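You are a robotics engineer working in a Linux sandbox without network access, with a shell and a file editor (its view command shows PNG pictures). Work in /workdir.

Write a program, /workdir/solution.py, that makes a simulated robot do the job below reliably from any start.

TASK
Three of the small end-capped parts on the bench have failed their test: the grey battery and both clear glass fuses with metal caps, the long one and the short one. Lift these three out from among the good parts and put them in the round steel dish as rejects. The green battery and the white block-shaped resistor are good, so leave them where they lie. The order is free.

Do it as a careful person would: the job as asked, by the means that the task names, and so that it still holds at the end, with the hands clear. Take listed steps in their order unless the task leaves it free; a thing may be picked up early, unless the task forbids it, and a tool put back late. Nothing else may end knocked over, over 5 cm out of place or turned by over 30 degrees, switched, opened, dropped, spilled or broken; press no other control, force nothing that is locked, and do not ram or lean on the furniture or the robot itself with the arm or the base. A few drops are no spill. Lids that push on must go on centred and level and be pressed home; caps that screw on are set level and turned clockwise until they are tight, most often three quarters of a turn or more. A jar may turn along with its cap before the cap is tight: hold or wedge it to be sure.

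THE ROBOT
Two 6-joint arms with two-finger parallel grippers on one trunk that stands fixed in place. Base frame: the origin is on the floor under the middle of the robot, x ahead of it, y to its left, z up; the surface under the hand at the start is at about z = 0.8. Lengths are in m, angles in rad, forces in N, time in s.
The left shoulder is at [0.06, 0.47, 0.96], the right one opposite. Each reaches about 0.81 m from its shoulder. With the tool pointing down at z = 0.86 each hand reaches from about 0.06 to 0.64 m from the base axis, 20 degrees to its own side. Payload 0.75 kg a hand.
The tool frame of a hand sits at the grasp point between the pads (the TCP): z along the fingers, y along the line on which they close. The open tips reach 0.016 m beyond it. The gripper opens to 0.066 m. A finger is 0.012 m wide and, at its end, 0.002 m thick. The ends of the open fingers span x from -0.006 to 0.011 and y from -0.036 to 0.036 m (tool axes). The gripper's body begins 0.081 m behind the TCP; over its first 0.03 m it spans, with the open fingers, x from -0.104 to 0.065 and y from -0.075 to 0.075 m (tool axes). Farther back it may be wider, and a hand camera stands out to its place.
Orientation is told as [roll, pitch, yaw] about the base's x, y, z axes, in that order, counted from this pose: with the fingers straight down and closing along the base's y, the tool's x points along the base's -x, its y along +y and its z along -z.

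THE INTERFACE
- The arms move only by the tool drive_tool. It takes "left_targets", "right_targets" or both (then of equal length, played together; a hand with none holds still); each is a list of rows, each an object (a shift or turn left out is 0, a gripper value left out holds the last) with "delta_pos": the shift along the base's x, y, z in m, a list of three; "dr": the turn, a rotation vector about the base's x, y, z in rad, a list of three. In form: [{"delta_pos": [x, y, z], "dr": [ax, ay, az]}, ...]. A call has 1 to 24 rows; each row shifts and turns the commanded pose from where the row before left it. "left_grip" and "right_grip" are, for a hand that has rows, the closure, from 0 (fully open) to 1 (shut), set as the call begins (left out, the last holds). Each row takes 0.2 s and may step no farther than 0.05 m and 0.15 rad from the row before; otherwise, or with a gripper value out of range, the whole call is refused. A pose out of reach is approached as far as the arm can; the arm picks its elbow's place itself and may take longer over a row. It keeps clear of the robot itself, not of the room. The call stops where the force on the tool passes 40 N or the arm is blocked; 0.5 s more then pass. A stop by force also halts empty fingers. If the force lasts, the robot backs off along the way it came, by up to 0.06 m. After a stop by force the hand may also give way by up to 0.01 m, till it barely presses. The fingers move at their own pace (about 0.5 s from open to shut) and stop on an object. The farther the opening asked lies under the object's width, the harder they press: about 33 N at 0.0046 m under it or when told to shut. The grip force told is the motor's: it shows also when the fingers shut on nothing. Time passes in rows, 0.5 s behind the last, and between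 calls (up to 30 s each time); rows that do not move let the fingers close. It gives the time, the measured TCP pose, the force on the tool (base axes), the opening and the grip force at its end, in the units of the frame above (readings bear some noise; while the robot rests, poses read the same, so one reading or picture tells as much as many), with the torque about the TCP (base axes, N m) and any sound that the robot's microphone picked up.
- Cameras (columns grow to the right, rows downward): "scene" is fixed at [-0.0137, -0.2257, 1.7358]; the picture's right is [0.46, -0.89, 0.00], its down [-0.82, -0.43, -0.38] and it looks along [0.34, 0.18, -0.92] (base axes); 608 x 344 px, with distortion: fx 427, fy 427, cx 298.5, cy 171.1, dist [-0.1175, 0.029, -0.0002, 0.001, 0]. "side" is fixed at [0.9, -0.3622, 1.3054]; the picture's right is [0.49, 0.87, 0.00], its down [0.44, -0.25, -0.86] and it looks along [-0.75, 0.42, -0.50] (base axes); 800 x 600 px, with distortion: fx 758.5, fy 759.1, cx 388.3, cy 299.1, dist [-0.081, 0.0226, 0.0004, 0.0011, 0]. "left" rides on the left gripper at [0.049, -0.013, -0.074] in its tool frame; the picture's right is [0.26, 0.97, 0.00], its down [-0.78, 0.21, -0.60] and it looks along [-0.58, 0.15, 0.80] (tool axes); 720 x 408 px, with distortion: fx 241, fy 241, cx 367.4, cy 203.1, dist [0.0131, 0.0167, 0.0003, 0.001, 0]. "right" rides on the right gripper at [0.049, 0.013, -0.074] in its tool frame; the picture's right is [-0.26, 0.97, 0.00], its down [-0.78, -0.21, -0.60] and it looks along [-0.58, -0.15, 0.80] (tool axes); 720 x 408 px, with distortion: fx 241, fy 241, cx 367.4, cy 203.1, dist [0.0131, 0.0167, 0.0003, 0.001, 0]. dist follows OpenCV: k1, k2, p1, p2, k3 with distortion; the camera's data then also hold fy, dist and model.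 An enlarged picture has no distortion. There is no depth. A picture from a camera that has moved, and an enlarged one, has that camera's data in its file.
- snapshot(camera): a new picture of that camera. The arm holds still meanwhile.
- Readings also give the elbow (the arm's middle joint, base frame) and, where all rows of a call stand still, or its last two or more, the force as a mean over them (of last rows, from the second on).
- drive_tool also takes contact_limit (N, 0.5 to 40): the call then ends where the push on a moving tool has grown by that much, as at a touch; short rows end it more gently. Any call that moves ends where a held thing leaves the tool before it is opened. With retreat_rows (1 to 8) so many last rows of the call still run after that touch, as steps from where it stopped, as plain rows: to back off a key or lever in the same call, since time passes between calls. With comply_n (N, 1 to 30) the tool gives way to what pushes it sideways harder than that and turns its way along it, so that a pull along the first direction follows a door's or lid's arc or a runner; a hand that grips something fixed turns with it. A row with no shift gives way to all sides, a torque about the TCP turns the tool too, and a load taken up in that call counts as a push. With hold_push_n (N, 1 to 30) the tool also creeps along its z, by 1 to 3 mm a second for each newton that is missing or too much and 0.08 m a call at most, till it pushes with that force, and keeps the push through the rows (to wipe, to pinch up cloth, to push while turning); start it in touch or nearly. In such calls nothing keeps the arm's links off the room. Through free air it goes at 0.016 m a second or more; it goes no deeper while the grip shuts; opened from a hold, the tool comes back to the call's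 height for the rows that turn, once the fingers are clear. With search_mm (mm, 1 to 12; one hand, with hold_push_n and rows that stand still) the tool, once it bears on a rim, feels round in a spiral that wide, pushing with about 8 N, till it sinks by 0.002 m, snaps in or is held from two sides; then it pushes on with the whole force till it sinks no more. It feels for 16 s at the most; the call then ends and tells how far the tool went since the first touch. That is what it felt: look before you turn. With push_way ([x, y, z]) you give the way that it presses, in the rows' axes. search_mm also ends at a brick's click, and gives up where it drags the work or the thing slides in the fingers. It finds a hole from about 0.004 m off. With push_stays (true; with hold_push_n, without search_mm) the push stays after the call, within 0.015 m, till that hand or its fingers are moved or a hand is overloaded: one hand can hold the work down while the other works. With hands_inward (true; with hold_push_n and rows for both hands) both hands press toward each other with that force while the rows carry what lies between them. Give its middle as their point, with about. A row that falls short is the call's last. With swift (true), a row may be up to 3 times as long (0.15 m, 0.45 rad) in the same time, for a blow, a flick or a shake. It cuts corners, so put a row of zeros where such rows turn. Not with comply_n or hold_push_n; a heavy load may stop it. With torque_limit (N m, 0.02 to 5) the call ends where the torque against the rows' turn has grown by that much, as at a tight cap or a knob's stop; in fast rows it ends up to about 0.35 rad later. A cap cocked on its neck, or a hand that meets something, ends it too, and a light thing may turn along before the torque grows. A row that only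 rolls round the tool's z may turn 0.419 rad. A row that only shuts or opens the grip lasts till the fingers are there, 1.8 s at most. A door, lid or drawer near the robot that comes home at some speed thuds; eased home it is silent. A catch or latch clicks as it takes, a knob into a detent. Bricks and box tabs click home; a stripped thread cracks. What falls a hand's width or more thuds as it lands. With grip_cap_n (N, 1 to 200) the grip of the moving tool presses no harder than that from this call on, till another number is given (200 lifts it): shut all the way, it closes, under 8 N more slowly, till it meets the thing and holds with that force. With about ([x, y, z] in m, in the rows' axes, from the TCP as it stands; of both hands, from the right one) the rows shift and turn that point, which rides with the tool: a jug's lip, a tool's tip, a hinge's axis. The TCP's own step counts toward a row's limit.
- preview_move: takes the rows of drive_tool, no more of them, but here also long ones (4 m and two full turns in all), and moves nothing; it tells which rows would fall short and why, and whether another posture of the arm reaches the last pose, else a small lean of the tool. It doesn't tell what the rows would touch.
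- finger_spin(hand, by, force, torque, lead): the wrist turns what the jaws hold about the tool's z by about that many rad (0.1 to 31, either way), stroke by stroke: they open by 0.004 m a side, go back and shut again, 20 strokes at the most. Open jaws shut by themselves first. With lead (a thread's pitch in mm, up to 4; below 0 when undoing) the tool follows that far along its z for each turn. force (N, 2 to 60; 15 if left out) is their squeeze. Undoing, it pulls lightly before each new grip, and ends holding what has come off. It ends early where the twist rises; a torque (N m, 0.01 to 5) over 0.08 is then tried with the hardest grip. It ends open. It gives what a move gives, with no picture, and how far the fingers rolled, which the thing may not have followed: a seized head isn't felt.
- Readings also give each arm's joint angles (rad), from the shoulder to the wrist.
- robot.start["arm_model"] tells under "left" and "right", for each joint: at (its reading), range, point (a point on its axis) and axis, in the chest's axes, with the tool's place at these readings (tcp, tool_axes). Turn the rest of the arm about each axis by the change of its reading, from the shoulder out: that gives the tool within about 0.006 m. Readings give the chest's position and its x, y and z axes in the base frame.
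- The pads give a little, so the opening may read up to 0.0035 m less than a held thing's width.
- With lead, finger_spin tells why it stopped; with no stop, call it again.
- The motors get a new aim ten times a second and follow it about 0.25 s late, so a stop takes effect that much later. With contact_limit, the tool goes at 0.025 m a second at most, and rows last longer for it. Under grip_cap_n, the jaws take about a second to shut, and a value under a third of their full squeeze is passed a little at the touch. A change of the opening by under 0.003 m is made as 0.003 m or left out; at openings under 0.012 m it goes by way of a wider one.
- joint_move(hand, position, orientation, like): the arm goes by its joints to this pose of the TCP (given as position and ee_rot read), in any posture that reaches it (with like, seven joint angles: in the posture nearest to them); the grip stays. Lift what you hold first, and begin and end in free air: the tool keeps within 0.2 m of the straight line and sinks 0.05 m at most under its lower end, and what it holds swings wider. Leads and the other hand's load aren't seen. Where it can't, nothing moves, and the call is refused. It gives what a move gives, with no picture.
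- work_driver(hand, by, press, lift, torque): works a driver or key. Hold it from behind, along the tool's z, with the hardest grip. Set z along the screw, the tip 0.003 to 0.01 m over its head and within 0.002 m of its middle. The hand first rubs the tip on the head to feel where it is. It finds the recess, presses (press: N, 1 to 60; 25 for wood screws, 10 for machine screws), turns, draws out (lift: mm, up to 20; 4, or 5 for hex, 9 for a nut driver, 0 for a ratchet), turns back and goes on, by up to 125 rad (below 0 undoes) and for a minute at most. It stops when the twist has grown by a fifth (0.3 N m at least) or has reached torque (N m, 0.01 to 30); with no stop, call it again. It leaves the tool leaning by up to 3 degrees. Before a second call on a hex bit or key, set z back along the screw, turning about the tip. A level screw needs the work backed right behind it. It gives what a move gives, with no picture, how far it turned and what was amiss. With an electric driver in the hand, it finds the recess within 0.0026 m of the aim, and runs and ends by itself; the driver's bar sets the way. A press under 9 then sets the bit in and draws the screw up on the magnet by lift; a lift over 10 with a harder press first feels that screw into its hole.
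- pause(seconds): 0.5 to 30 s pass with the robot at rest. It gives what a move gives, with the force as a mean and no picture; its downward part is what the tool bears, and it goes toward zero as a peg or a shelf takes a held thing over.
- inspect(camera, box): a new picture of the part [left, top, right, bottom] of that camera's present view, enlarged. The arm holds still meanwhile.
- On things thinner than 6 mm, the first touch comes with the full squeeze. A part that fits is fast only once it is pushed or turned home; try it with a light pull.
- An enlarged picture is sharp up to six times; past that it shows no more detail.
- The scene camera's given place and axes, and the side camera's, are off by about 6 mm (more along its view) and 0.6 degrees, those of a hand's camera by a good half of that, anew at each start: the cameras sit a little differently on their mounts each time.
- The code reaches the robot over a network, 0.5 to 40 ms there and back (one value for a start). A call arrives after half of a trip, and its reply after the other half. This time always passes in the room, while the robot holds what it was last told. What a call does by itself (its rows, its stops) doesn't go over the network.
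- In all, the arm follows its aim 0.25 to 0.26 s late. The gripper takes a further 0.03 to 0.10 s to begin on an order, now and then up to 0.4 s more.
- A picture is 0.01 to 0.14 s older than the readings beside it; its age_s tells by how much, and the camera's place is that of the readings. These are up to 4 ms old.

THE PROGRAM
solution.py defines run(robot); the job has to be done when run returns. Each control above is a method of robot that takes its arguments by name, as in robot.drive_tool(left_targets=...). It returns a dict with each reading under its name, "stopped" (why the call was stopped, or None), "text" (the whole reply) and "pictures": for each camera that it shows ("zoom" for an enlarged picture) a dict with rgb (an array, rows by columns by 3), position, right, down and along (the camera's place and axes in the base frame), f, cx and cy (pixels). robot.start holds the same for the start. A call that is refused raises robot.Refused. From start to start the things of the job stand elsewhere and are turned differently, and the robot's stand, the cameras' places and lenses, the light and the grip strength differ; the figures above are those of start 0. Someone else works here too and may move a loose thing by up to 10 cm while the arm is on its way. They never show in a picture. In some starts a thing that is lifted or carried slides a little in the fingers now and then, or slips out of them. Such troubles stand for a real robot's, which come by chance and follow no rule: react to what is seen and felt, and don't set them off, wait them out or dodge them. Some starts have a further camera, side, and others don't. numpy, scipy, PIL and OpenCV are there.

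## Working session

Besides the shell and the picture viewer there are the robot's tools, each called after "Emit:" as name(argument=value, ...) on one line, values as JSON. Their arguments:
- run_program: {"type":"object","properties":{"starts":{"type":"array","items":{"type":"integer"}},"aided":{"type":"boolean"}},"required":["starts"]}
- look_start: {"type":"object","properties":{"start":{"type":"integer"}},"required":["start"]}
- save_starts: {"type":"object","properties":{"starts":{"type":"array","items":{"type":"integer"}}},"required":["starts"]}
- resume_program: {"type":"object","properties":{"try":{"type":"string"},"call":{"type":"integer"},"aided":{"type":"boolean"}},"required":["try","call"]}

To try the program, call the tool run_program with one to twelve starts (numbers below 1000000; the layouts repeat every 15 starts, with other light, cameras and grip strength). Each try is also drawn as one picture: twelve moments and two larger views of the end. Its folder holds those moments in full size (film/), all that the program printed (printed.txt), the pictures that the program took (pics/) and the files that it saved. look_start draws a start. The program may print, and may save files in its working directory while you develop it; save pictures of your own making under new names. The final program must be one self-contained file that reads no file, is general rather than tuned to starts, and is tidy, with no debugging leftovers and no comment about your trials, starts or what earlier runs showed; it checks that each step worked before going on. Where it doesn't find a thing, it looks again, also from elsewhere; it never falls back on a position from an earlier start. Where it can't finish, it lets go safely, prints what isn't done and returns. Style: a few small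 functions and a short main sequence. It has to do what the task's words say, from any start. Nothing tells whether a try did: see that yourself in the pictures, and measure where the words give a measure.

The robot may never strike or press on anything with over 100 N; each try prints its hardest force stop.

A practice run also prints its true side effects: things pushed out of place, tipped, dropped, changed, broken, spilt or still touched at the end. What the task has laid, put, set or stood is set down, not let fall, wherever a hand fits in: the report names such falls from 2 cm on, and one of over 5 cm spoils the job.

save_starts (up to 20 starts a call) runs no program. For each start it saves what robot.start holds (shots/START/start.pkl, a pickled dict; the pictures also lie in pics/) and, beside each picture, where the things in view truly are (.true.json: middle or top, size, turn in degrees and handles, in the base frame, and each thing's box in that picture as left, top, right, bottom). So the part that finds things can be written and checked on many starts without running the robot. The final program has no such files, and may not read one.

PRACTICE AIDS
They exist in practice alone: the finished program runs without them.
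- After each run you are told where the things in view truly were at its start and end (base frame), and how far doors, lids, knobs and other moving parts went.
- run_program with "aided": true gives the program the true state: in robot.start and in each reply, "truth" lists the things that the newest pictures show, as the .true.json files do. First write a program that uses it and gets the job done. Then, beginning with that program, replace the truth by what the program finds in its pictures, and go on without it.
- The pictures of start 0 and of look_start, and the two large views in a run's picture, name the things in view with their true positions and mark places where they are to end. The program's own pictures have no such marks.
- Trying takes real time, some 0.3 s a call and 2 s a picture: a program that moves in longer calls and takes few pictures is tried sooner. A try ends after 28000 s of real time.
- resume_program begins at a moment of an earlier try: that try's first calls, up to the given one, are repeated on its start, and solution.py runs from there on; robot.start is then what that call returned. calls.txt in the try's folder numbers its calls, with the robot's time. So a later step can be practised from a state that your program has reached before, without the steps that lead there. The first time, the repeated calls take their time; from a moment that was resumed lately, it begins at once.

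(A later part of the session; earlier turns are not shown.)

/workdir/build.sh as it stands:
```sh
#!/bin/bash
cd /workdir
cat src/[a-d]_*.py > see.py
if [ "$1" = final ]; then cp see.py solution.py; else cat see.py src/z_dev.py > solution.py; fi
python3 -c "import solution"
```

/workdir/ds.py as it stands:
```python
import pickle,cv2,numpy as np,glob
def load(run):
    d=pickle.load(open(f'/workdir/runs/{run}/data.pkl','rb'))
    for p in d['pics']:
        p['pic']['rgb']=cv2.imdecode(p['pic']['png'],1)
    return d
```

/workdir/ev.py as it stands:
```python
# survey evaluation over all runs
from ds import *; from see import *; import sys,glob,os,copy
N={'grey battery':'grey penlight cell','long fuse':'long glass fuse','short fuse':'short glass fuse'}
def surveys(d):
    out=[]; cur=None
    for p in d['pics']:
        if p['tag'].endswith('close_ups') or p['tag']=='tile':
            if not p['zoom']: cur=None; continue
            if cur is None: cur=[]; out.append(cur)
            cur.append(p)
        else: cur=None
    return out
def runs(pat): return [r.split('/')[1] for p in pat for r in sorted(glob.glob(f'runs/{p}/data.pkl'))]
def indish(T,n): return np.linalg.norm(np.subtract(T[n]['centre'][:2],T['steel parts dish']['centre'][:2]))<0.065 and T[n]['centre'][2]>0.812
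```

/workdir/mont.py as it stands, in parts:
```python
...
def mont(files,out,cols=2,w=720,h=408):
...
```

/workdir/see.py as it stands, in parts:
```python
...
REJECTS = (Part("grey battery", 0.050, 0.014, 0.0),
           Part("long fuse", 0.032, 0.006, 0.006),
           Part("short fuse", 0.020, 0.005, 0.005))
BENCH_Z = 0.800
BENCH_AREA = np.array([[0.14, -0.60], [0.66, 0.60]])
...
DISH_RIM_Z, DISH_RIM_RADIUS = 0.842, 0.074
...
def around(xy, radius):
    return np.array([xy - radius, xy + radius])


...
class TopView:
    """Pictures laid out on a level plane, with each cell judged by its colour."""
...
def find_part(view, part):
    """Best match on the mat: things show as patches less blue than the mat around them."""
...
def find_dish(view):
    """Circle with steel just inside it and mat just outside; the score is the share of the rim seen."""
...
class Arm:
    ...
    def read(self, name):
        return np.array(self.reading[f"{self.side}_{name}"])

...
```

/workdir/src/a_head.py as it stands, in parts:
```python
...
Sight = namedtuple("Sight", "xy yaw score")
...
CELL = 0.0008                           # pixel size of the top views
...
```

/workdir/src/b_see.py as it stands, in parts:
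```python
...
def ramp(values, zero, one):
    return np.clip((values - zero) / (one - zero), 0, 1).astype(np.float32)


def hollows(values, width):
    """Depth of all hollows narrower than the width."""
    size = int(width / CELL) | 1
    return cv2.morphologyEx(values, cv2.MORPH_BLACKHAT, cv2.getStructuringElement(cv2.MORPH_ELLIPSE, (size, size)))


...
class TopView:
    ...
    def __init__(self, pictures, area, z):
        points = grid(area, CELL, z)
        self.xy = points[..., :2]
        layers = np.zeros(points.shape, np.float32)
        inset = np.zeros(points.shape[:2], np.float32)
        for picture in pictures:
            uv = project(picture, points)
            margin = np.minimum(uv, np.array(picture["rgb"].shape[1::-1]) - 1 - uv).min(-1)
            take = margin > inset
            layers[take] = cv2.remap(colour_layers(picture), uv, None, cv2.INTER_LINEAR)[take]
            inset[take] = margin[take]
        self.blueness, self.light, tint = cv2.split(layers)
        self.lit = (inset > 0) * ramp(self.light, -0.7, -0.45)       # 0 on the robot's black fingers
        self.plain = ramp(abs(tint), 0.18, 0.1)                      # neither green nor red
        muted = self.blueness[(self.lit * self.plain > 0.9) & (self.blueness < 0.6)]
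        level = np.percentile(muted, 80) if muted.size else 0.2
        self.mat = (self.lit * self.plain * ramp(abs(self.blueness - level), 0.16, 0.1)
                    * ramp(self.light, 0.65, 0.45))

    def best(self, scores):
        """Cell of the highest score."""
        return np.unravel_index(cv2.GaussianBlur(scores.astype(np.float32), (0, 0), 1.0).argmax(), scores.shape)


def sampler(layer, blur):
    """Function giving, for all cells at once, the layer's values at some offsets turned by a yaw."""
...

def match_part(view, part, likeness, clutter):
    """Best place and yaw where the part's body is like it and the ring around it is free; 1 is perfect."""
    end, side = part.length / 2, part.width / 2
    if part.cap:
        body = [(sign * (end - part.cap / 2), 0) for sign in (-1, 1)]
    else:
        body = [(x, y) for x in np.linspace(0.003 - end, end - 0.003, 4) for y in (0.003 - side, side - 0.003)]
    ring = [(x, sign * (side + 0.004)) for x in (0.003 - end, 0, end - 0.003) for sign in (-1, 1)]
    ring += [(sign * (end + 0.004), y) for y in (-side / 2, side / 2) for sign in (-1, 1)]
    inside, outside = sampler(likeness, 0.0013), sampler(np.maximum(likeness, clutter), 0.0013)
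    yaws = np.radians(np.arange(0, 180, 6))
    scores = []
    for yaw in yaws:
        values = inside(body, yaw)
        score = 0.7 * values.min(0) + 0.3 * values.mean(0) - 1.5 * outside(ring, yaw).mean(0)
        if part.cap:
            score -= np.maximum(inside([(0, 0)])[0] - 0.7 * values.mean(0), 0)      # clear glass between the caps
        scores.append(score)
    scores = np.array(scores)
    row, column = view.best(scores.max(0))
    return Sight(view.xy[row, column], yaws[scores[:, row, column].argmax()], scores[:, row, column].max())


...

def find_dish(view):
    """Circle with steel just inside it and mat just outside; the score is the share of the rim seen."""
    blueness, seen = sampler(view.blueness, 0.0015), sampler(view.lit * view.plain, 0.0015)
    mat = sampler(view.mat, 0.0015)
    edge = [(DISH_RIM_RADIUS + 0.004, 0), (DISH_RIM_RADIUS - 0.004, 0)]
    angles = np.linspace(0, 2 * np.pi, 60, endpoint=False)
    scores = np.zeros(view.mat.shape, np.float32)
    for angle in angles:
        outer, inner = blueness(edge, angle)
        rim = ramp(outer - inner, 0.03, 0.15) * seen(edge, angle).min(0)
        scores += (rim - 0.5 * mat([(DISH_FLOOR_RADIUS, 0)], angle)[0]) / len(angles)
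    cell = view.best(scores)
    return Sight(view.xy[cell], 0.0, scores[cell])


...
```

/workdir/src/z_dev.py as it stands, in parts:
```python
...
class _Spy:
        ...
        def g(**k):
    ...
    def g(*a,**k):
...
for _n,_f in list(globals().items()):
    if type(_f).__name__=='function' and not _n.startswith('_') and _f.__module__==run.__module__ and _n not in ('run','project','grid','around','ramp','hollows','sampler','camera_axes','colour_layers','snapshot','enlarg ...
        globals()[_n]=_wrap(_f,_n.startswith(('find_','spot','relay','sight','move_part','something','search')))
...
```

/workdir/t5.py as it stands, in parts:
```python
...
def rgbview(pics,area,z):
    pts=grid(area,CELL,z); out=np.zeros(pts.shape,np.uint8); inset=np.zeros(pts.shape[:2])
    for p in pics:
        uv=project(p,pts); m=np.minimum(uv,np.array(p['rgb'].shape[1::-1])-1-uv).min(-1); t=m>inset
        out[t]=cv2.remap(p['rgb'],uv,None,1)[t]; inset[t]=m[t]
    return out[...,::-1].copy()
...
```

```bash
cd /workdir && cat > t9.py <<'E'
# margins of the survey detector: true score, best false score
from ev import *
import see
def scoremaps(view):
    out={}
    for part in REJECTS:
        got={}
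        orig=view.best
        view.best=lambda s:(got.setdefault('s',s),orig(s))[1]
        find_part(view,part); del view.best
        out[part]=got['s']
    return out
def job(run):
    d=load(run); S=surveys(d); lines=[]
    for s in ([S[0],S[-1]] if len(S)>1 else S):
        T=s[-1]['truth']; pics=[p['pic'] for p in s]; v=TopView(pics,BENCH_AREA,BENCH_Z+0.005); M=scoremaps(v); o=[]
        for part in REJECTS:
            c=np.array(T[N[part.name]]['centre'][:2]); near=np.linalg.norm(v.xy-c,axis=-1)<0.03; m=M[part]
            if indish(T,N[part.name]): near[:]=False
            f=np.where(near,-9,m); i=np.unravel_index(f.argmax(),f.shape)
            who=min(T,key=lambda n:np.linalg.norm(v.xy[i]-T[n]['centre'][:2])); who=who[:6] if np.linalg.norm(v.xy[i]-T[who]['centre'][:2])<0.04 else '%.2f,%.2f'%tuple(v.xy[i])
            o.append('%s/%.2f %-10s'%('%.2f'%m[near].max() if near.any() else ' -  ',f.max(),who if f.max()>0.3 else ''))
        lines.append(' '.join(o))
    return '%-13s'%run+' || '.join(lines)
if __name__=='__main__':
    from multiprocessing import Pool
    cv2.setNumThreads(1)
    print('\n'.join(Pool(2).map(job,runs(sys.argv[1:]))))
E
time python3 t9.py 003_start1 '004*' '005*'
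cat > t10.py <<'E'
# hand-camera dish margins
from ev import *
for run in runs(sys.argv[1:]):
    d=load(run); o=[]
    for p in [p for p in d['pics'] if 'carry_over_dish' in p['tag'] and p['cam']!='scene'][:7]:
        c=np.array(p['truth']['steel parts dish']['centre'][:2]); v=TopView([p['pic']],around(c,0.19),DISH_RIM_Z)
        got={}; orig=v.best; v.best=lambda s:(got.setdefault('s',s),orig(s))[1]; s=find_dish(v)
        far=np.linalg.norm(v.xy-s.xy,axis=-1)>0.025
        o.append('%.2f/%.2f d%.0f'%(s.score,got['s'][far].max(),1e3*np.linalg.norm(s.xy-c)))
    print(run,' | '.join(o))
E
python3 t10.py '004*' '005*'; grep -h "line_up/sight_from_hand" runs/005*/log.txt | awk '{print $(NF-4)}' | sort -n | head -12 | tr '\n' ' '
```

```text
004_start0 0.37/0.15 d4 | 0.36/0.15 d4 | 0.45/0.18 d3 | 0.38/0.12 d5 | 0.37/0.11 d4
004_start3 0.33/0.13 d6 | 0.37/0.14 d6 | 0.43/0.16 d4 | 0.45/0.19 d5 | 0.50/0.23 d4 | 0.56/0.20 d2
004_start5 0.33/0.16 d6 | 0.41/0.15 d7 | 0.38/0.14 d8
004_start6 0.46/0.15 d10 | 0.41/0.15 d11 | 0.63/0.15 d8 | 0.47/0.16 d9 | 0.53/0.15 d4 | 0.58/0.11 d8
005_start1 0.38/0.15 d1 | 0.39/0.16 d1 | 0.43/0.15 d3 | 0.44/0.15 d5 | 0.50/0.15 d2
005_start2 0.26/0.18 d27 | 0.21/0.18 d19 | 0.23/0.19 d15 | 0.42/0.15 d17 | 0.41/0.15 d18 | 0.43/0.14 d18 | 0.44/0.14 d18
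005_start4 0.40/0.17 d15 | 0.41/0.21 d16 | 0.20/0.16 d10 | 0.18/0.15 d15 | 0.19/0.16 d8 | 0.18/0.15 d8 | 0.19/0.16 d8
005_start7 0.38/0.14 d8 | 0.45/0.18 d9 | 0.37/0.14 d9
005_start8 0.30/0.15 d6 | 0.27/0.16 d8 | 0.44/0.19 d3 | 0.38/0.17 d8
005_start9 0.46/0.16 d5 | 0.46/0.20 d4 | 0.37/0.16 d2
None None None 0.37 0.50 0.53 0.57 0.64 0.64 0.65 0.67 0.70 multiprocessing.pool.RemoteTraceback: 
"""
Traceback (most recent call last):
  File "/workdir/t9.py", line 14, in job
    d=load(run); S=surveys(d); lines=[]
                   ~~~~~~~^^^
  File "/workdir/ev.py", line 8, in surveys
    if not p['zoom']: cur=None; continue
           ~^^^^^^^^
KeyError: 'zoom'
"""

The above exception was the direct cause of the following exception:

Traceback (most recent call last):
  File "/workdir/t9.py", line 28, in <module>
    print('\n'.join(Pool(2).map(job,runs(sys.argv[1:]))))
                    ~~~~~~~~~~~^^^^^^^^^^^^^^^^^^^^^^^^
KeyError: 'zoom'

real	0m28.084s
user	0m46.901s
sys	0m3.748s
```

```bash
cd /workdir && time python3 t9.py '004*' '005*'; grep "line_up/sight_from_hand" runs/005*/log.txt | awk '$(NF-4)<0.76' | cut -c6-140
```

```text
004_start0   0.93/0.13            0.94/0.24            0.92/0.25            ||  -  /0.13             -  /0.23             -  /0.21           
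004_start3   0.52/0.56 0.66,0.02  0.95/0.57 0.64,0.17  0.93/0.62 0.66,0.17  ||  -  /0.53 0.66,0.02   -  /0.56 switch      -  /0.60 switch    
004_start5   0.67/0.11            0.94/0.59 0.64,0.11  0.90/0.34 0.65,0.11  ||  -  /0.11             -  /0.59 0.64,0.11   -  /0.35 0.65,0.11 
004_start6   0.90/0.29            0.95/0.45 0.57,0.16  0.92/0.52 0.58,0.16  ||  -  /0.28             -  /0.45 0.58,0.16   -  /0.51 0.58,0.16 
005_start1   0.85/0.51 cement     0.94/0.47 0.65,0.17  0.88/0.37 0.65,0.17  ||  -  /0.51 cement      -  /0.48 0.65,0.17   -  /0.37 0.65,0.17 
005_start2   0.91/0.21            0.94/0.45 0.58,0.16  0.90/0.47 0.65,0.21  ||  -  /0.21             -  /0.44 0.58,0.16   -  /0.49 0.65,0.21 
005_start4   0.79/0.14            0.94/0.52 0.63,0.18  0.90/0.52 0.65,0.18  ||  -  /0.16             -  /0.53 0.63,0.18   -  /0.52 0.65,0.18 
005_start7   0.85/0.21            0.68/0.40 0.62,0.16  0.91/0.31 long g     ||  -  /0.21             -  /0.40 0.62,0.16   -  /0.31 0.59,0.16 
005_start8   0.92/0.11            0.95/0.34 0.65,0.12  0.87/0.23            ||  -  /0.11             -  /0.33 0.65,0.12   -  /0.26           
005_start9   0.83/0.11            0.93/0.31 0.62,0.17  0.88/0.24            ||  -  /0.10             -  /0.30 0.62,0.17   -  /0.25           
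005_start1/log.txt:  74.8 * line_up/sight_from_hand long fuse xy [0.294, 0.3308] yaw 90 score 0.37 tip [0.3548, 0.2844, 0.8357]
005_start2/log.txt: 163.7 * line_up/sight_from_hand short fuse xy [0.4102, 0.0726] yaw 30 score 0.50 tip [0.4095, 0.0763, 0.812]
005_start2/log.txt: 164.4 * line_up/sight_from_hand short fuse xy [0.4112, 0.0728] yaw 24 score 0.53 tip [0.4094, 0.0739, 0.8128]
005_start4/log.txt:  29.1 * line_up/sight_from_hand grey battery xy [0.4464, 0.26] yaw 174 score 0.70 tip [0.4432, 0.2613, 0.8198]
005_start4/log.txt:  29.9 * line_up/sight_from_hand grey battery xy [0.4468, 0.2596] yaw 174 score 0.75 tip [0.4463, 0.2604, 0.8227]
005_start8/log.txt:  22.0 * line_up/sight_from_hand grey battery xy [0.3388, -0.026] yaw 84 score 0.72 tip [0.3438, -0.0238, 0.8697]
005_start8/log.txt:  24.9 * line_up/sight_from_hand grey battery xy [0.34, -0.0232] yaw 84 score 0.67 tip [0.3388, -0.0259, 0.8423]
005_start8/log.txt:  27.5 * line_up/sight_from_hand grey battery xy [0.3404, -0.0212] yaw 84 score 0.57 tip [0.338, -0.0236, 0.8206]
005_start8/log.txt:  28.2 * line_up/sight_from_hand grey battery xy [0.3408, -0.0224] yaw 84 score 0.64 tip [0.3406, -0.0206, 0.826]
005_start8/log.txt:  76.3 * line_up/sight_from_hand long fuse xy [0.3274, -0.2278] yaw 6 score 0.74 tip [0.3262, -0.2268, 0.8163]
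005_start9/log.txt:  26.0 * line_up/sight_from_hand grey battery xy [0.472, -0.028] yaw 78 score 0.73 tip [0.4717, -0.0292, 0.8456]
005_start9/log.txt:  28.9 * line_up/sight_from_hand grey battery xy [0.4716, -0.026] yaw 78 score 0.64 tip [0.472, -0.0295, 0.8219]
005_start9/log.txt:  29.7 * line_up/sight_from_hand grey battery xy [0.472, -0.0256] yaw 78 score 0.65 tip [0.4715, -0.0269, 0.8224]
real	0m34.851s
user	0m52.198s
sys	0m6.114s
```

```bash
cd /workdir && cat > t11.py <<'E'
from ev import *; from mont import mont; from t5 import rgbview,g
def like(v,part):
    import see
    got={}
    o=see.match_part; see.match_part=lambda view,part,l,*c:got.update(l=l); see.find_part(v,part); see.match_part=o
    return got['l']
if __name__=='__main__':
    ims=[]
    for run,k,c in [('004_start5',0,None),('005_start4',0,None),('005_start7',1,None),('005_start1',0,(0.505,0.42)),('004_start3',0,(0.65,0.02)),('004_start3',2,(0.65,0.17)),('004_start5',1,(0.64,0.11)),('004_start6',2,(0.58,0.16))]:
        d=load(run); s=surveys(d)[0]; part=REJECTS[k]; pics=[p['pic'] for p in s]
        c=np.array(c or s[-1]['truth'][N[part.name]]['centre'][:2]); A=around(c,0.05); v=TopView(pics,A,0.805)
        ims+=[rgbview(pics,A,0.805),g(v.mat),g(like(v,part)),g(v.light/2+0.3)]
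    for run,k,n in [('005_start2',2,-2),('005_start8',0,2),('005_start9',0,2),('005_start4',0,2)]:
        d=load(run); part=REJECTS[k]; e=[e for e in d['ev'] if e['f']=='sight_from_hand' and e['part']==[part.name]][n]; p=d['pics'][e['npic']-1]
        c=np.array(p['truth'][N[part.name]]['centre'][:2]); A=around(c,0.05); v=TopView([p['pic']],A,0.8+part.width/2); print(find_part(v,part).score)
        ims+=[rgbview([p['pic']],A,0.805),g(v.mat),g(like(v,part)),g(v.light/2+0.3)]
    mont(ims,'v/m.png',8,220,220)
E
python3 t11.py
```

```text
0.54614735
0.5714608
0.6666826
0.77533334
```

View /workdir/v/m.png

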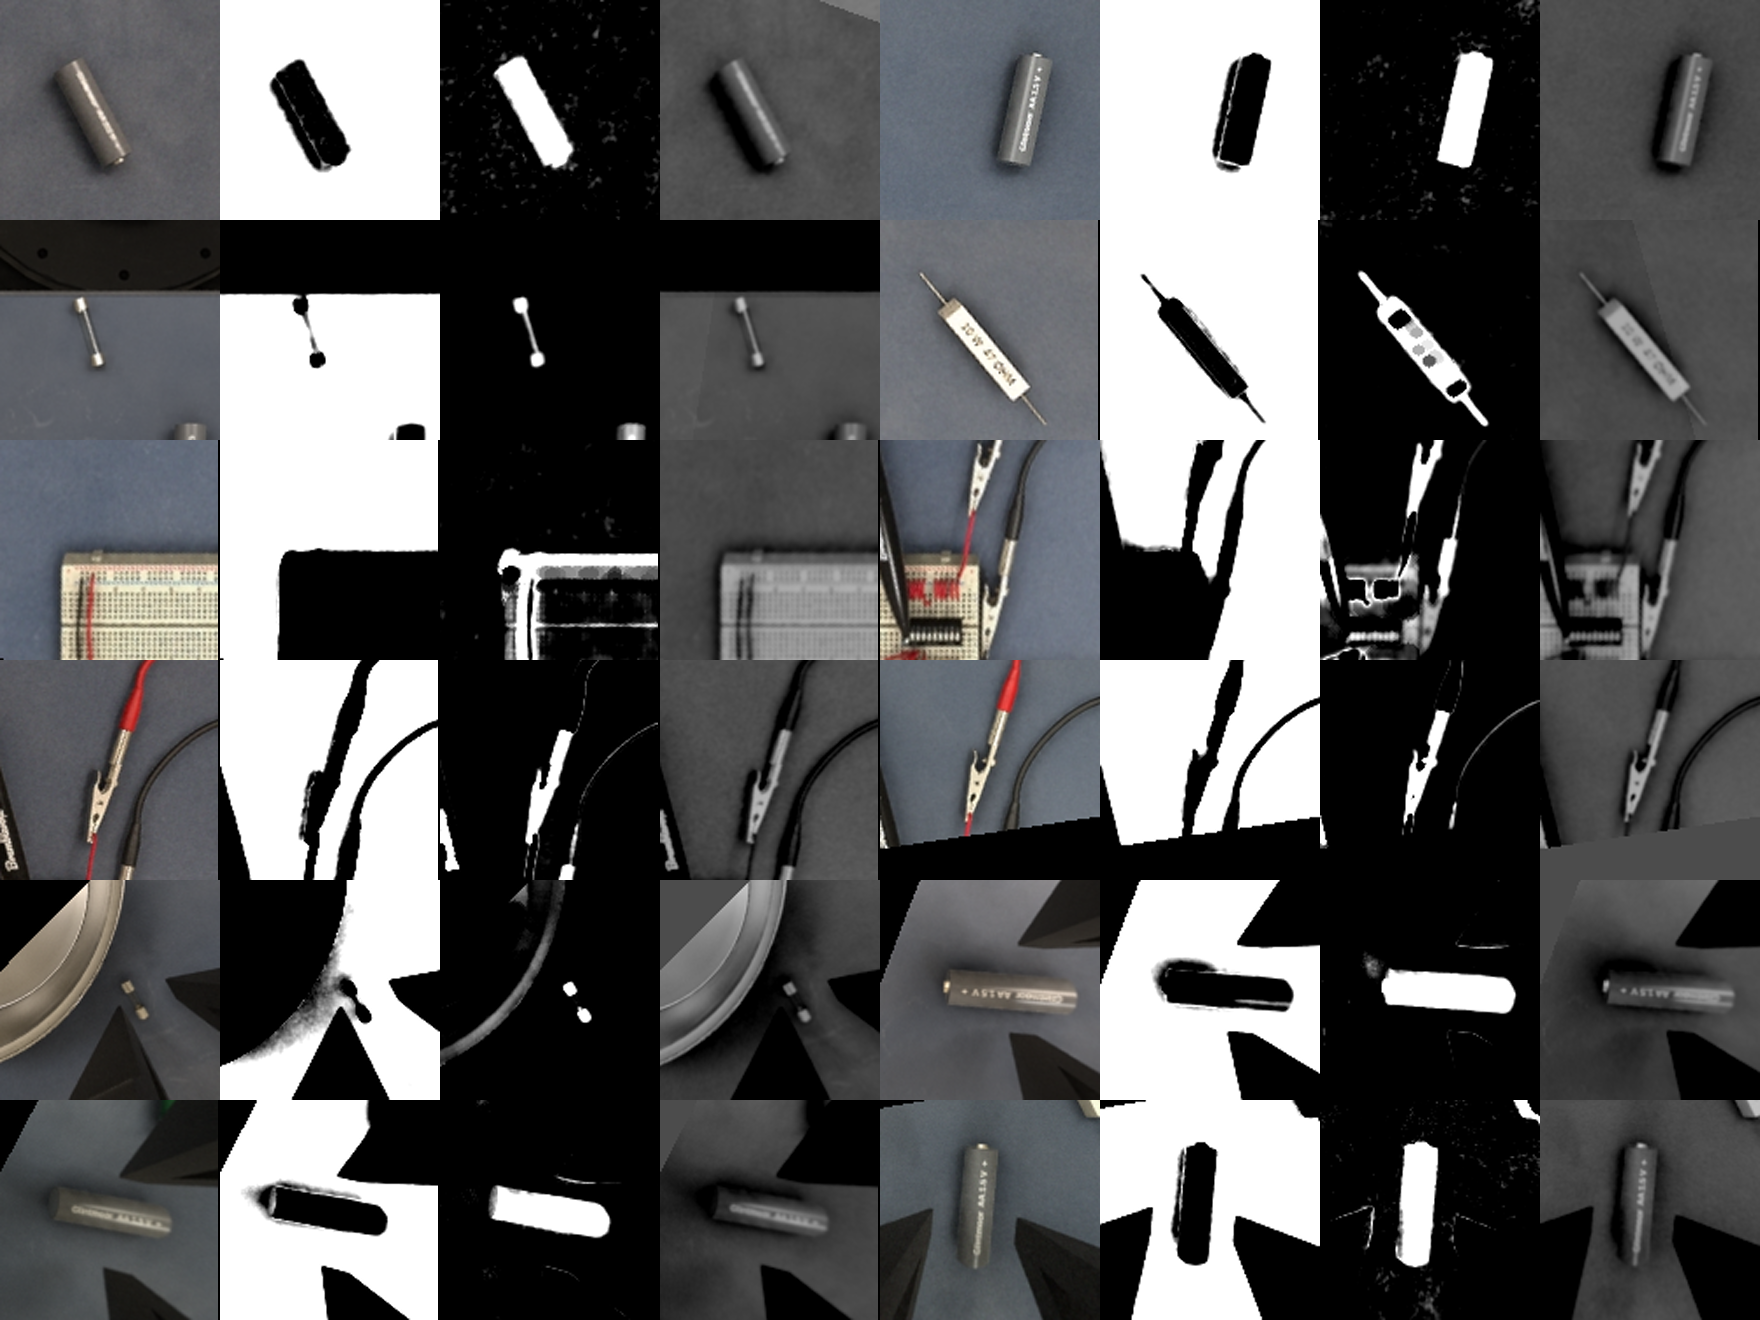

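```bash
cd /workdir && cat > t12.py <<'E'
from ev import *; from t9 import scoremaps
def feats(v,part,xy,yaw):
    i=np.unravel_index(np.linalg.norm(v.xy-xy,axis=-1).argmin(),v.light.shape)
    end,side=part.length/2,part.width/2
    contrast=hollows(v.blueness,part.width+0.012); shine=hollows(-v.light,0.005+part.cap)
    S=lambda l,o,b=0.0013:sampler(l,b)(o,yaw)[:,i[0],i[1]]
    if not part.cap:
        ax=[(x,0) for x in np.linspace(-0.017,0.017,5)]
        return [S(v.light,ax,0.002).mean(),S(v.light,ax,0.002).min(),S(contrast,ax,0.002).mean()]
    caps=[(s*(end-part.cap/2),0) for s in(-1,1)]; gl=[(x,0) for x in np.linspace(-1,1,3)*(end-part.cap-0.003)]; en=[(s*(end+0.004),0) for s in(-1,1)]
    raw=(contrast+0.25*shine)*v.lit*v.plain; o=[]
    for l in (raw,hollows(-v.light,0.018)):
        c=S(l,caps,0.001); o+=[c.min(),c.min()/c.max(),S(l,gl,0.001).max()/c.min(),S(l,en,0.001).max()/c.min()]
    return o
def job(run):
    d=load(run); s=surveys(d)[0]; T=s[-1]['truth']; pics=[p['pic'] for p in s]; R=[]
    V=TopView(pics,BENCH_AREA,BENCH_Z+0.005); M=scoremaps(V)
    for part in REJECTS:
        m=M[part].copy(); c=np.array(T[N[part.name]]['centre'][:2])
        for k in range(4):
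            i=np.unravel_index(m.argmax(),m.shape); xy=V.xy[i]
            if m[i]<0.25: break
            v=TopView(pics,around(xy,0.05),0.805); orig=v.best; v.best=lambda s:orig(np.where(np.linalg.norm(v.xy-xy,axis=-1)<0.004,s,-1)); g=find_part(v,part)
            R.append((part.name,'true' if np.linalg.norm(xy-c)<0.025 else 'FALSE',run,g.score,feats(v,part,g.xy,g.yaw)))
            m[np.linalg.norm(V.xy-xy,axis=-1)<0.02]=-9
    c=np.array(T['cement power resistor']['centre'][:2]); v=TopView(pics,around(c,0.06),0.805)
    i=v.best(cv2.GaussianBlur(v.light,(0,0),8)); R.append(('grey battery','RESIS',run,0,feats(v,REJECTS[0],v.xy[i],np.radians(T['cement power resistor']['yaw']))))
    for e in d['ev']:
        if e['f']=='sight_from_hand' and e['res'] and e['stack'][-2]=='line_up' and e['res'][2]>0.45:
            part=[p for p in REJECTS if p.name==e['part'][0]][0]; p=d['pics'][e['npic']-1]
            v=TopView([p['pic']],around(e['res'][0],0.05),0.8+part.width/2); g=find_part(v,part)
            R.append((part.name,'hand',run,g.score,feats(v,part,g.xy,g.yaw)))
    return R
if __name__=='__main__':
    from multiprocessing import Pool
    cv2.setNumThreads(1); np.set_printoptions(precision=2,suppress=True,linewidth=200)
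    R=sum(Pool(2).map(job,runs(sys.argv[1:])),[])
    for part in REJECTS:
        for kind in ('true','hand','RESIS'):
            F=np.array([r[4] for r in R if r[:2]==(part.name,kind)])
            if len(F): print(part.name,kind,len(F),'min',F.min(0),'med',np.median(F,0),'max',F.max(0))
        for r in R:
            if r[:2]==(part.name,'FALSE') and r[3]>0.33: print('   F %.2f'%r[3],np.array(r[4]))
E
python3 t12.py '004*' '005*'
```

```text
grey battery true 10 min [0.17 0.11 0.17] med [0.36 0.31 0.19] max [0.71 0.62 0.23]
grey battery hand 51 min [-0.11 -0.26  0.16] med [0.24 0.15 0.21] max [0.41 0.34 0.24]
grey battery RESIS 10 min [ 0.44 -0.04  0.14] med [0.67 0.57 0.22] max [0.75 0.69 0.32]
   F 0.52 [0.55 0.51 0.18]
long fuse true 10 min [0.37 0.96 0.28 0.02 0.56 0.79 0.08 0.  ] med [0.43 0.98 0.38 0.03 0.71 0.94 0.17 0.01] max [0.52 1.   0.53 0.09 0.87 0.99 0.39 0.16]
long fuse hand 51 min [0.36 0.81 0.26 0.02 0.44 0.51 0.08 0.  ] med [0.47 0.88 0.5  0.08 0.72 0.88 0.31 0.06] max [0.58 0.98 0.76 0.25 0.89 1.   0.89 0.17]
   F 0.65 [0.43 0.95 0.18 0.02 0.67 0.83 0.47 0.01]
   F 0.42 [0.44 0.83 1.09 0.57 0.75 0.68 0.97 0.41]
   F 0.62 [0.41 0.99 0.09 0.14 0.66 0.66 0.67 0.03]
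   F 0.39 [0.42 0.96 1.12 0.83 0.75 0.69 0.87 0.54]
   F 0.50 [0.39 0.85 0.15 0.18 0.69 0.72 0.85 0.07]
   F 0.41 [0.34 0.8  0.16 0.1  0.73 0.68 0.64 0.02]
   F 0.35 [0.37 0.76 1.25 0.83 0.78 0.64 0.85 1.15]
short fuse true 10 min [0.36 0.91 0.22 0.01 0.52 0.79 0.04 0.01] med [0.41 0.96 0.46 0.04 0.65 0.89 0.23 0.02] max [0.49 0.98 0.58 0.07 0.84 1.   0.45 0.1 ]
short fuse hand 35 min [0.33 0.83 0.27 0.01 0.53 0.6  0.08 0.  ] med [0.47 0.93 0.48 0.04 0.71 0.87 0.23 0.04] max [0.56 0.99 0.73 0.11 0.9  0.99 0.67 0.15]
   F 0.40 [0.37 0.89 0.74 0.25 0.86 0.87 0.62 0.09]
   F 0.50 [0.44 0.93 0.8  0.14 0.85 0.88 0.68 0.13]
   F 0.40 [0.39 0.95 0.96 0.24 0.88 0.81 0.98 0.09]
   F 0.36 [0.45 0.97 0.77 0.16 0.82 0.72 0.89 0.11]
```

```bash
cd /workdir && cat > t13.py <<'E'
from ev import *; from mont import mont; from t5 import rgbview,g
ims=[];rows=[[],[]]
for run in runs(['004*','005*']):
    d=load(run); s=surveys(d)[0]; pics=[p['pic'] for p in s]; T=s[-1]['truth']; dd=find_dish(TopView(pics,around(np.array(T['steel parts dish']['centre'][:2]),0.11),DISH_RIM_Z)).xy-T['steel parts dish']['centre'][:2]
    o=[]
    for k,n in enumerate(['grey penlight cell','cement power resistor']):
        c=np.array(T[n]['centre'][:2])+dd; A=around(c,0.055); v=TopView(pics,A,0.805); yaw=np.radians(T[n]['yaw'])
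        body=cv2.GaussianBlur(hollows(v.blueness,0.026),(0,0),7); i=v.best(body)
        pts=[(x,y) for x in np.linspace(-0.02,0.02,11) for y in np.linspace(-0.004,0.004,5)]
        L=sampler(v.light,0.0005)(pts,yaw)[:,i[0],i[1]]
        im=rgbview(pics,A,0.805); G=sampler(im[...,1],0.0005)(pts,yaw)[:,i[0],i[1]]
        o.append('%s G%s'%(np.percentile(L,[25,50,75]).round(2),np.percentile(G,[25,50,75]).round()))
        rows[k].append(im)
    print(run,*o)
mont(rows[0]+rows[1],'v/m.png',10,170,170)
E
python3 t13.py
```

```text
004_start0 [0.1  0.33 0.42] G[131. 153. 180.] [-0.1  0.   0. ] G[  0.  44. 106.]
004_start3 [0.39 0.51 0.66] G[112. 126. 152.] [0.45 0.72 0.91] G[127. 204. 237.]
004_start5 [-0.07  0.11  0.51] G[ 84. 102. 162.] [0.6  0.81 0.84] G[165. 219. 223.]
004_start6 [0.02 0.1  0.34] G[111. 119. 158.] [0.41 0.67 0.8 ] G[175. 230. 253.]
005_start1 [0.09 0.15 0.25] G[132. 140. 149.] [-0.12  0.45  0.59] G[104. 181. 232.]
005_start2 [0.21 0.29 0.34] G[112. 120. 141.] [0.53 0.7  0.86] G[175. 208. 232.]
005_start4 [-0.    0.25  0.34] G[108. 138. 157.] [0.07 0.56 0.69] G[115. 190. 233.]
005_start7 [-0.05  0.15  0.38] G[ 89. 111. 141.] [0.66 0.73 0.87] G[185. 205. 239.]
005_start8 [-0.08  0.13  0.41] G[ 93. 122. 161.] [0.65 0.71 0.76] G[218. 237. 245.]
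005_start9 [-0.1   0.11  0.39] G[ 89. 112. 151.] [-0.04  0.62  0.73] G[ 95. 204. 231.]
```

View /workdir/v/m.png

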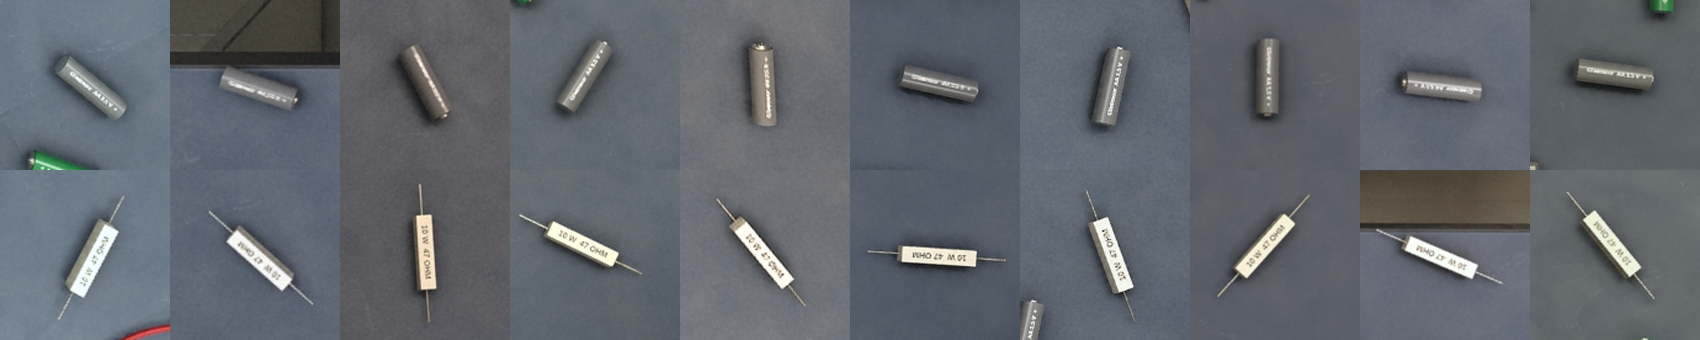

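```bash
cd /workdir && python3 - <<'E'
s=open('src/b_see.py').read()
a=s.index('def match_part'); b=s.index('def find_dish')
s=s[:a]+'''def battery_fit(view, part):
    """Cells that may belong to the battery, and a function telling how well a whole one fits at each yaw."""
    end, side = part.length / 2, part.width / 2
    contrast = hollows(view.blueness, part.width + 0.012) + 0.1 * hollows(-view.light, 0.005)
    grey = ramp(contrast, 0.035, 0.1) * view.lit * view.plain
    wire = ramp(hollows(-view.light, 0.004), 0.12, 0.25) * view.plain
    greys, wires = sampler(grey, 0.0013), sampler(cv2.dilate(wire, disc(0.009)), 0.001)
    white = sampler(ramp(hollows(-view.light, 0.026), 0.6, 0.75), 0.002)
    body = [(x, y) for x in np.linspace(0.003 - end, end - 0.003, 4) for y in (0.003 - side, side - 0.003)]
    leads = [(sign * (end + beyond), 0) for beyond in (0.01, 0.015) for sign in (-1, 1)]

    def fit(yaw):
        values = greys(body, yaw)
        resistor = wires(leads, yaw).min(0) + 0.5 * white(body, yaw).mean(0)
        return 0.7 * values.min(0) + 0.3 * values.mean(0) - resistor
    return grey, fit


def fuse_fit(view, part):
    """The same for a fuse: two bright caps with clear glass between them and nothing beyond them."""
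    end = part.length / 2
    metal = hollows(view.blueness, part.width + 0.012) + 0.25 * hollows(-view.light, 0.011)
    metal *= ramp(view.light, -0.5, -0.2) * view.plain
    metals = sampler(metal, 0.001)
    caps = [(sign * (end - part.cap / 2), 0) for sign in (-1, 1)]
    glass = [(share * (end - part.cap - 0.003), 0) for share in (-1, 0, 1)]
    beyond = [(sign * (end + 0.004), 0) for sign in (-1, 1)]

    def fit(yaw):
        weaker = metals(caps, yaw).min(0) + 1e-3
        return (ramp(weaker, 0.08, 0.32) * ramp(metals(glass, yaw).max(0) / weaker, 1.1, 0.65)
                * ramp(metals(beyond, yaw).max(0) / weaker, 0.6, 0.15) - 0.2 * ramp(weaker, 0.6, 0.3))
    return ramp(metal, 0.08, 0.32), fit


def find_part(view, part):
    """Best place and yaw where the part lies with free mat around it; a score of 1 is perfect."""
    end, side = part.length / 2, part.width / 2
    likeness, fit = (fuse_fit if part.cap else battery_fit)(view, part)
    alike, mat = sampler(likeness, 0.0013), sampler(view.mat, 0.0013)

    def ring(gap):
        sides = [(x, sign * (side + gap)) for x in (0.003 - end, 0, end - 0.003) for sign in (-1, 1)]
        return sides + [(sign * (end + gap), y) for y in (-side / 2, side / 2) for sign in (-1, 1)]

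    yaws = np.radians(np.arange(0, 180, 6))
    scores = np.array([fit(yaw) - 1.5 * alike(ring(0.004), yaw).mean(0) - 0.5 * alike(ring(0.01), yaw).mean(0)
                       - ramp(mat(ring(0.004), yaw).mean(0), 0.85, 0.15) for yaw in yaws])
    row, column = view.best(scores.max(0))
    return Sight(view.xy[row, column], yaws[scores[:, row, column].argmax()], scores[:, row, column].max())


'''+s[b:]
s=s.replace('''def hollows(values, width):
    """Depth of all hollows narrower than the width."""
    size = int(width / CELL) | 1
    return cv2.morphologyEx(values, cv2.MORPH_BLACKHAT, cv2.getStructuringElement(cv2.MORPH_ELLIPSE, (size, size)))
''','''def disc(width):
    return cv2.getStructuringElement(cv2.MORPH_ELLIPSE, (int(width / CELL) | 1,) * 2)


def hollows(values, width):
    """Depth of all hollows narrower than the width."""
    return cv2.morphologyEx(values, cv2.MORPH_BLACKHAT, disc(width))
''')
s=s.replace('''        self.mat = (self.lit * self.plain * ramp(abs(self.blueness - level), 0.16, 0.1)
                    * ramp(self.light, 0.65, 0.45))''','''        self.mat = ((inset > 0) * self.plain * ramp(abs(self.blueness - level), 0.16, 0.1)
                    * ramp(self.light, -0.95, -0.7) * ramp(self.light, 0.65, 0.45))''')
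s=s.replace(" - 0.2 * ramp(weaker, 0.6, 0.3))",")").replace("(ramp(weaker, 0.08, 0.32) *","(ramp(weaker, 0.08, 0.4) *")
open('src/b_see.py','w').write(s)
E
sed -i "s/'detail','dish_floor')/'detail','dish_floor','disc','battery_fit','fuse_fit')/" src/z_dev.py; ./build.sh
cat > t14.py <<'E'
# hand-camera margins: true score while lining up, best false score of any part in the same pictures
from ev import *; from t9 import scoremaps
def job(run):
    d=load(run); tr=[]; fa=[]; err=[]
    for e in d['ev']:
        if e['f']=='sight_from_hand' and e['stack'][-2]=='line_up':
            part=[p for p in REJECTS if p.name==e['part'][0]][0]; p=d['pics'][e['npic']-1]; T=p['truth']
            v=TopView([p['pic']],around(e['tip'][:2],0.1),0.8+part.width/2); M=scoremaps(v)
            for q in REJECTS:
                near=np.linalg.norm(v.xy-T[N[q.name]]['centre'][:2],axis=-1)<0.025
                if indish(T,N[q.name]): near[:]=False
                if q is part and np.linalg.norm(e['tip'][:2]-T[N[q.name]]['centre'][:2])<0.03: tr.append((round(float(M[q][near].max()),2),q.name[0],e['npic']-1))
                fa.append((round(float(M[q][~near].max()),2),q.name[0],e['npic']-1))
    return '%-13s true %s false %s'%(run,' '.join('%.2f%s@%d'%x for x in sorted(tr)[:3]),' '.join('%.2f%s@%d'%x for x in sorted(fa)[:-4:-1]))
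if __name__=='__main__':
    from multiprocessing import Pool
    cv2.setNumThreads(1); print('\n'.join(Pool(2).map(job,runs(sys.argv[1:]))))
E
time python3 t9.py '004*' '005*'; time python3 t14.py '004*' '005*'
```

```text
004_start0   0.85/0.25            1.00/0.06            0.99/0.16            ||  -  /0.22             -  /0.05             -  /0.17           
004_start3   0.88/0.09            0.99/0.82 0.64,0.17  0.99/0.28            ||  -  /0.08             -  /0.80 0.64,0.17   -  /0.30           
004_start5   0.88/0.07            1.00/0.00            0.90/0.14            ||  -  /0.07             -  /0.00             -  /0.14           
004_start6   0.87/0.08            1.00/0.02            1.00/0.50 0.58,0.16  ||  -  /0.08             -  /0.00             -  /0.49 0.57,0.16 
005_start1   0.85/0.08            0.97/0.00            0.90/0.13            ||  -  /0.07             -  /0.00             -  /0.15           
005_start2   0.90/0.08            1.00/0.67 0.58,0.15  1.00/0.14            ||  -  /0.08             -  /0.66 0.58,0.15   -  /0.15           
005_start4   0.85/0.07            1.00/0.89 0.63,0.18  0.98/0.25            ||  -  /0.07             -  /0.89 0.63,0.18   -  /0.30           
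005_start7   0.87/0.08            0.91/0.56 0.62,0.16  1.00/0.09            ||  -  /0.08             -  /0.57 0.62,0.16   -  /0.09           
005_start8   0.90/0.08            1.00/0.40 0.63,0.12  0.95/0.09            ||  -  /0.07             -  /0.36 0.63,0.12   -  /0.07           
005_start9   0.92/0.09            1.00/0.67 0.62,0.17  1.00/0.03            ||  -  /0.09             -  /0.68 0.62,0.17   -  /0.02           
004_start0    true 0.88g@20 0.88g@21 0.90g@19 false 0.08g@42 0.08g@21 0.08g@20
004_start3    true 0.58g@18 0.60g@20 0.60g@38 false 0.79l@173 0.79l@122 0.78l@258
004_start5    true 0.82g@122 0.88g@121 0.89g@80 false 0.42g@120 0.29g@121 0.26g@122
004_start6    true 0.82g@39 0.83g@40 0.84g@38 false 0.14s@38 0.11s@40 0.09g@40
005_start1    true 0.88l@56 0.89g@19 0.91g@18 false 0.23g@17 0.09g@56 0.09g@19
005_start2    true 0.80g@18 0.84g@17 0.84g@19 false 0.08g@16 0.07g@75 0.07g@59
005_start4    true 0.71g@19 0.73g@20 0.80g@18 false 0.16g@16 0.09g@172 0.09g@147
005_start7    true 0.90g@15 0.92g@30 0.93g@31 false 0.21s@15 0.08g@15 0.07g@48
005_start8    true 0.54g@17 0.67g@18 0.72g@16 false 0.09g@35 0.09g@18 0.09g@17
005_start9    true 0.83g@18 0.83g@19 0.84g@17 false 0.08g@36 0.07g@37 0.07g@16
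real	0m58.640s
user	1m23.799s
sys	0m15.426s

real	0m13.240s
user	0m24.892s
sys	0m0.501s
```

```bash
cd /workdir && cat > t11.py <<'E'
from ev import *; from mont import mont; from t5 import rgbview,g
def show(pics,part,c,z):
    A=around(np.array(c),0.04); v=TopView(pics,A,z); s=find_part(v,part); im=cv2.resize(rgbview(pics,A,z),None,fx=2.2,fy=2.2)
    for sg in(-1,1):
        q=(s.xy+sg*part.length/2*np.array([np.cos(s.yaw),np.sin(s.yaw)])-A[0])/CELL*2.2; cv2.circle(im,(int(q[1]),int(q[0])),3,(0,255,255),1)
    cv2.putText(im,'%.2f'%s.score,(3,14),0,0.5,(0,255,255),1)
    return [im,g(v.mat),g((fuse_fit if part.cap else battery_fit)(v,part)[0])]
if __name__=='__main__':
    ims=[]
    for run,k,c in [('004_start3',1,(0.64,0.17)),('005_start4',1,(0.63,0.18)),('005_start2',1,(0.58,0.15)),('004_start6',2,(0.58,0.16))]:
        d=load(run); s=surveys(d)[0]; ims+=show([p['pic'] for p in s],REJECTS[k],c,0.805)
    for run,k,n in [('005_start8',0,17),('004_start3',0,18)]:
        p=load(run)['pics'][n]; ims+=show([p['pic']],REJECTS[k],p['truth'][N[REJECTS[k].name]]['centre'][:2],0.807)
    mont(ims,'v/m.png',6,220,220)
E
python3 t11.py
```

```text
(no output)
```

View /workdir/v/m.png

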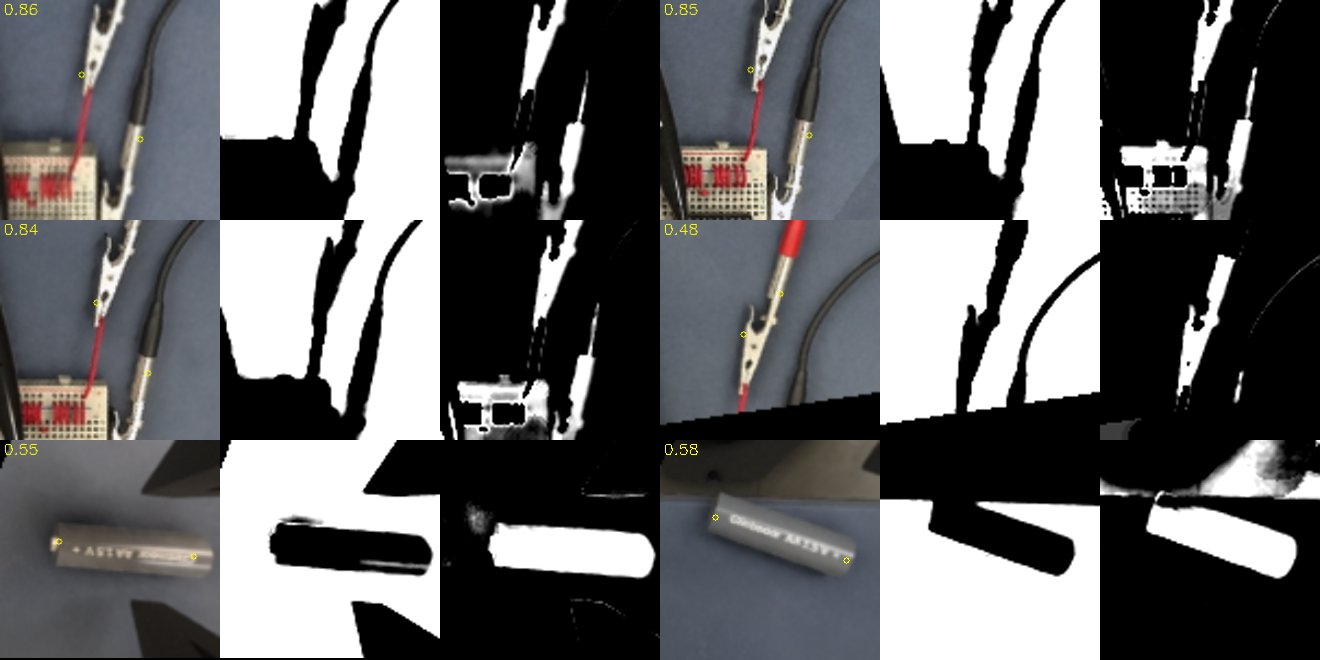

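```bash
cd /workdir && python3 - <<'E'
s=open('src/b_see.py').read()
s=s.replace('''    beyond = [(sign * (end + 0.004), 0) for sign in (-1, 1)]
''','''    beyond = [(x + np.sign(x) * 0.007 * np.cos(angle), 0.007 * np.sin(angle))
              for x, _ in caps for angle in np.radians(np.arange(-120, 121, 30))]
''')
s=s.replace("ramp(metals(beyond, yaw).max(0) / weaker, 0.6, 0.15)","ramp(metals(beyond, yaw).max(0) / weaker, 1.0, 0.3)")
s=s.replace('''    scores = np.array([fit(yaw) - 1.5 * alike(ring(0.004), yaw).mean(0) - 0.5 * alike(ring(0.01), yaw).mean(0)
                       - ramp(mat(ring(0.004), yaw).mean(0), 0.85, 0.15) for yaw in yaws])''','''    scores = np.array([fit(yaw) - alike(ring, yaw).mean(0) - ramp(mat(ring, yaw).mean(0), 0.85, 0.15) for yaw in yaws])''')
s=s.replace('''
    def ring(gap):
        sides = [(x, sign * (side + gap)) for x in (0.003 - end, 0, end - 0.003) for sign in (-1, 1)]
        return sides + [(sign * (end + gap), y) for y in (-side / 2, side / 2) for sign in (-1, 1)]

''','''    gap = 0.003 + 0.15 * part.width
    ring = [(x, sign * (side + gap)) for x in (0.003 - end, 0, end - 0.003) for sign in (-1, 1)]
    ring += [(sign * (end + gap), y) for y in (-side / 2, side / 2) for sign in (-1, 1)]
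''')
s=s.replace("ramp(weaker, 0.08, 0.4)","ramp(weaker, 0.05, 0.45)")
open('src/b_see.py','w').write(s)
E
./build.sh; time python3 t9.py '004*' '005*'; python3 t14.py '004*' '005*'
cat > t15.py <<'E'
# position and yaw error of hand sights against the sights of the run, and against the truth
from ev import *
import pickle
E=[]
for run in runs(sys.argv[1:]):
    d=load(run)
    for e in d['ev']:
        if e['f']=='sight_from_hand' and e['res'] and e['stack'][-2]=='line_up' and e['res'][2]>0.45:
            part=[p for p in REJECTS if p.name==e['part'][0]][0]; p=d['pics'][e['npic']-1]; t=p['truth'][N[part.name]]
            if np.linalg.norm(e['res'][0]-t['centre'][:2])>0.03: continue
            g=find_part(TopView([p['pic']],around(e['res'][0],0.05),0.8+part.width/2),part); y=np.radians(t['yaw']); dd=g.xy-e['res'][0]
            E.append((REJECTS.index(part),dd@[np.cos(y),np.sin(y)]*1e3,dd@[-np.sin(y),np.cos(y)]*1e3,(np.degrees(g.yaw-y)+90)%180-90,(np.degrees(e['res'][1]-y)+90)%180-90))
E=np.array(E)
for k in range(3): print(k,'rms',np.sqrt((E[E[:,0]==k,1:]**2).mean(0)).round(1),'max',abs(E[E[:,0]==k,1:]).max(0).round(1))
E
python3 t15.py '004*' '005*'
```

```text
004_start0   0.89/0.43 cement     0.95/0.00            0.99/0.00            ||  -  /0.41 cement      -  /0.00             -  /0.00           
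004_start3   0.93/0.20            0.99/0.01            1.00/0.04            ||  -  /0.21             -  /0.02             -  /0.06           
004_start5   0.91/0.10            0.92/0.01            0.79/0.01            ||  -  /0.10             -  /0.01             -  /0.01           
004_start6   0.87/0.11            0.96/0.01            0.93/0.01            ||  -  /0.12             -  /0.02             -  /0.01           
005_start1   0.91/0.10            0.85/0.00            0.79/0.00            ||  -  /0.09             -  /0.00             -  /0.00           
005_start2   0.92/0.23            1.00/0.00            0.99/0.00            ||  -  /0.23             -  /0.00             -  /0.00           
005_start4   0.88/0.32 cement     0.94/0.01            0.86/0.02            ||  -  /0.28             -  /0.01             -  /0.01           
005_start7   0.88/0.11            0.79/0.00            0.92/0.00            ||  -  /0.13             -  /0.00             -  /0.00           
005_start8   0.91/0.09            1.00/0.00            0.84/0.04            ||  -  /0.08             -  /0.00             -  /0.06           
005_start9   0.92/0.20            0.94/0.00            0.91/0.00            ||  -  /0.18             -  /0.00             -  /0.00           
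004_start0    true 0.80l@44 0.81s@66 0.83s@64 false 0.09g@42 0.09g@21 0.09g@20
004_start3    true 0.71g@18 0.72g@38 0.86g@19 false 0.17g@224 0.17g@105 0.15g@207
004_start5    true 0.83l@19 0.84l@18 0.86l@20 false 0.52g@120 0.40g@121 0.35g@122
004_start6    true 0.88g@39 0.91g@38 0.91g@40 false 0.09g@97 0.09g@40 0.09g@39
005_start1    true 0.78l@56 0.82l@38 0.89l@57 false 0.29g@17 0.14g@19 0.11g@18
005_start2    true 0.81g@18 0.84g@19 0.86g@17 false 0.08g@17 0.08g@16 0.07g@75
005_start4    true 0.83g@19 0.86g@20 0.88g@18 false 0.18g@16 0.10g@172 0.10g@67
005_start7    true 0.91g@15 0.93g@30 0.94g@31 false 0.08g@48 0.08g@15 0.07g@49
005_start8    true 0.72s@53 0.74s@55 0.78g@17 false 0.11g@17 0.10g@16 0.10g@15
005_start9    true 0.89g@16 0.89g@17 0.89g@19 false 0.09g@36 0.08g@16 0.07g@55
0 rms [1.9 1.6 3.5 3.4] max [4.7 2.9 6.  6. ]
1 rms [1.9 2.1 4.8 4.9] max [4.1 3.2 7.  7. ]
2 rms [1.9 1.8 3.9 3.5] max [ 3.   3.3 11.  11. ]
real	0m53.754s
user	1m16.814s
sys	0m13.170s
```

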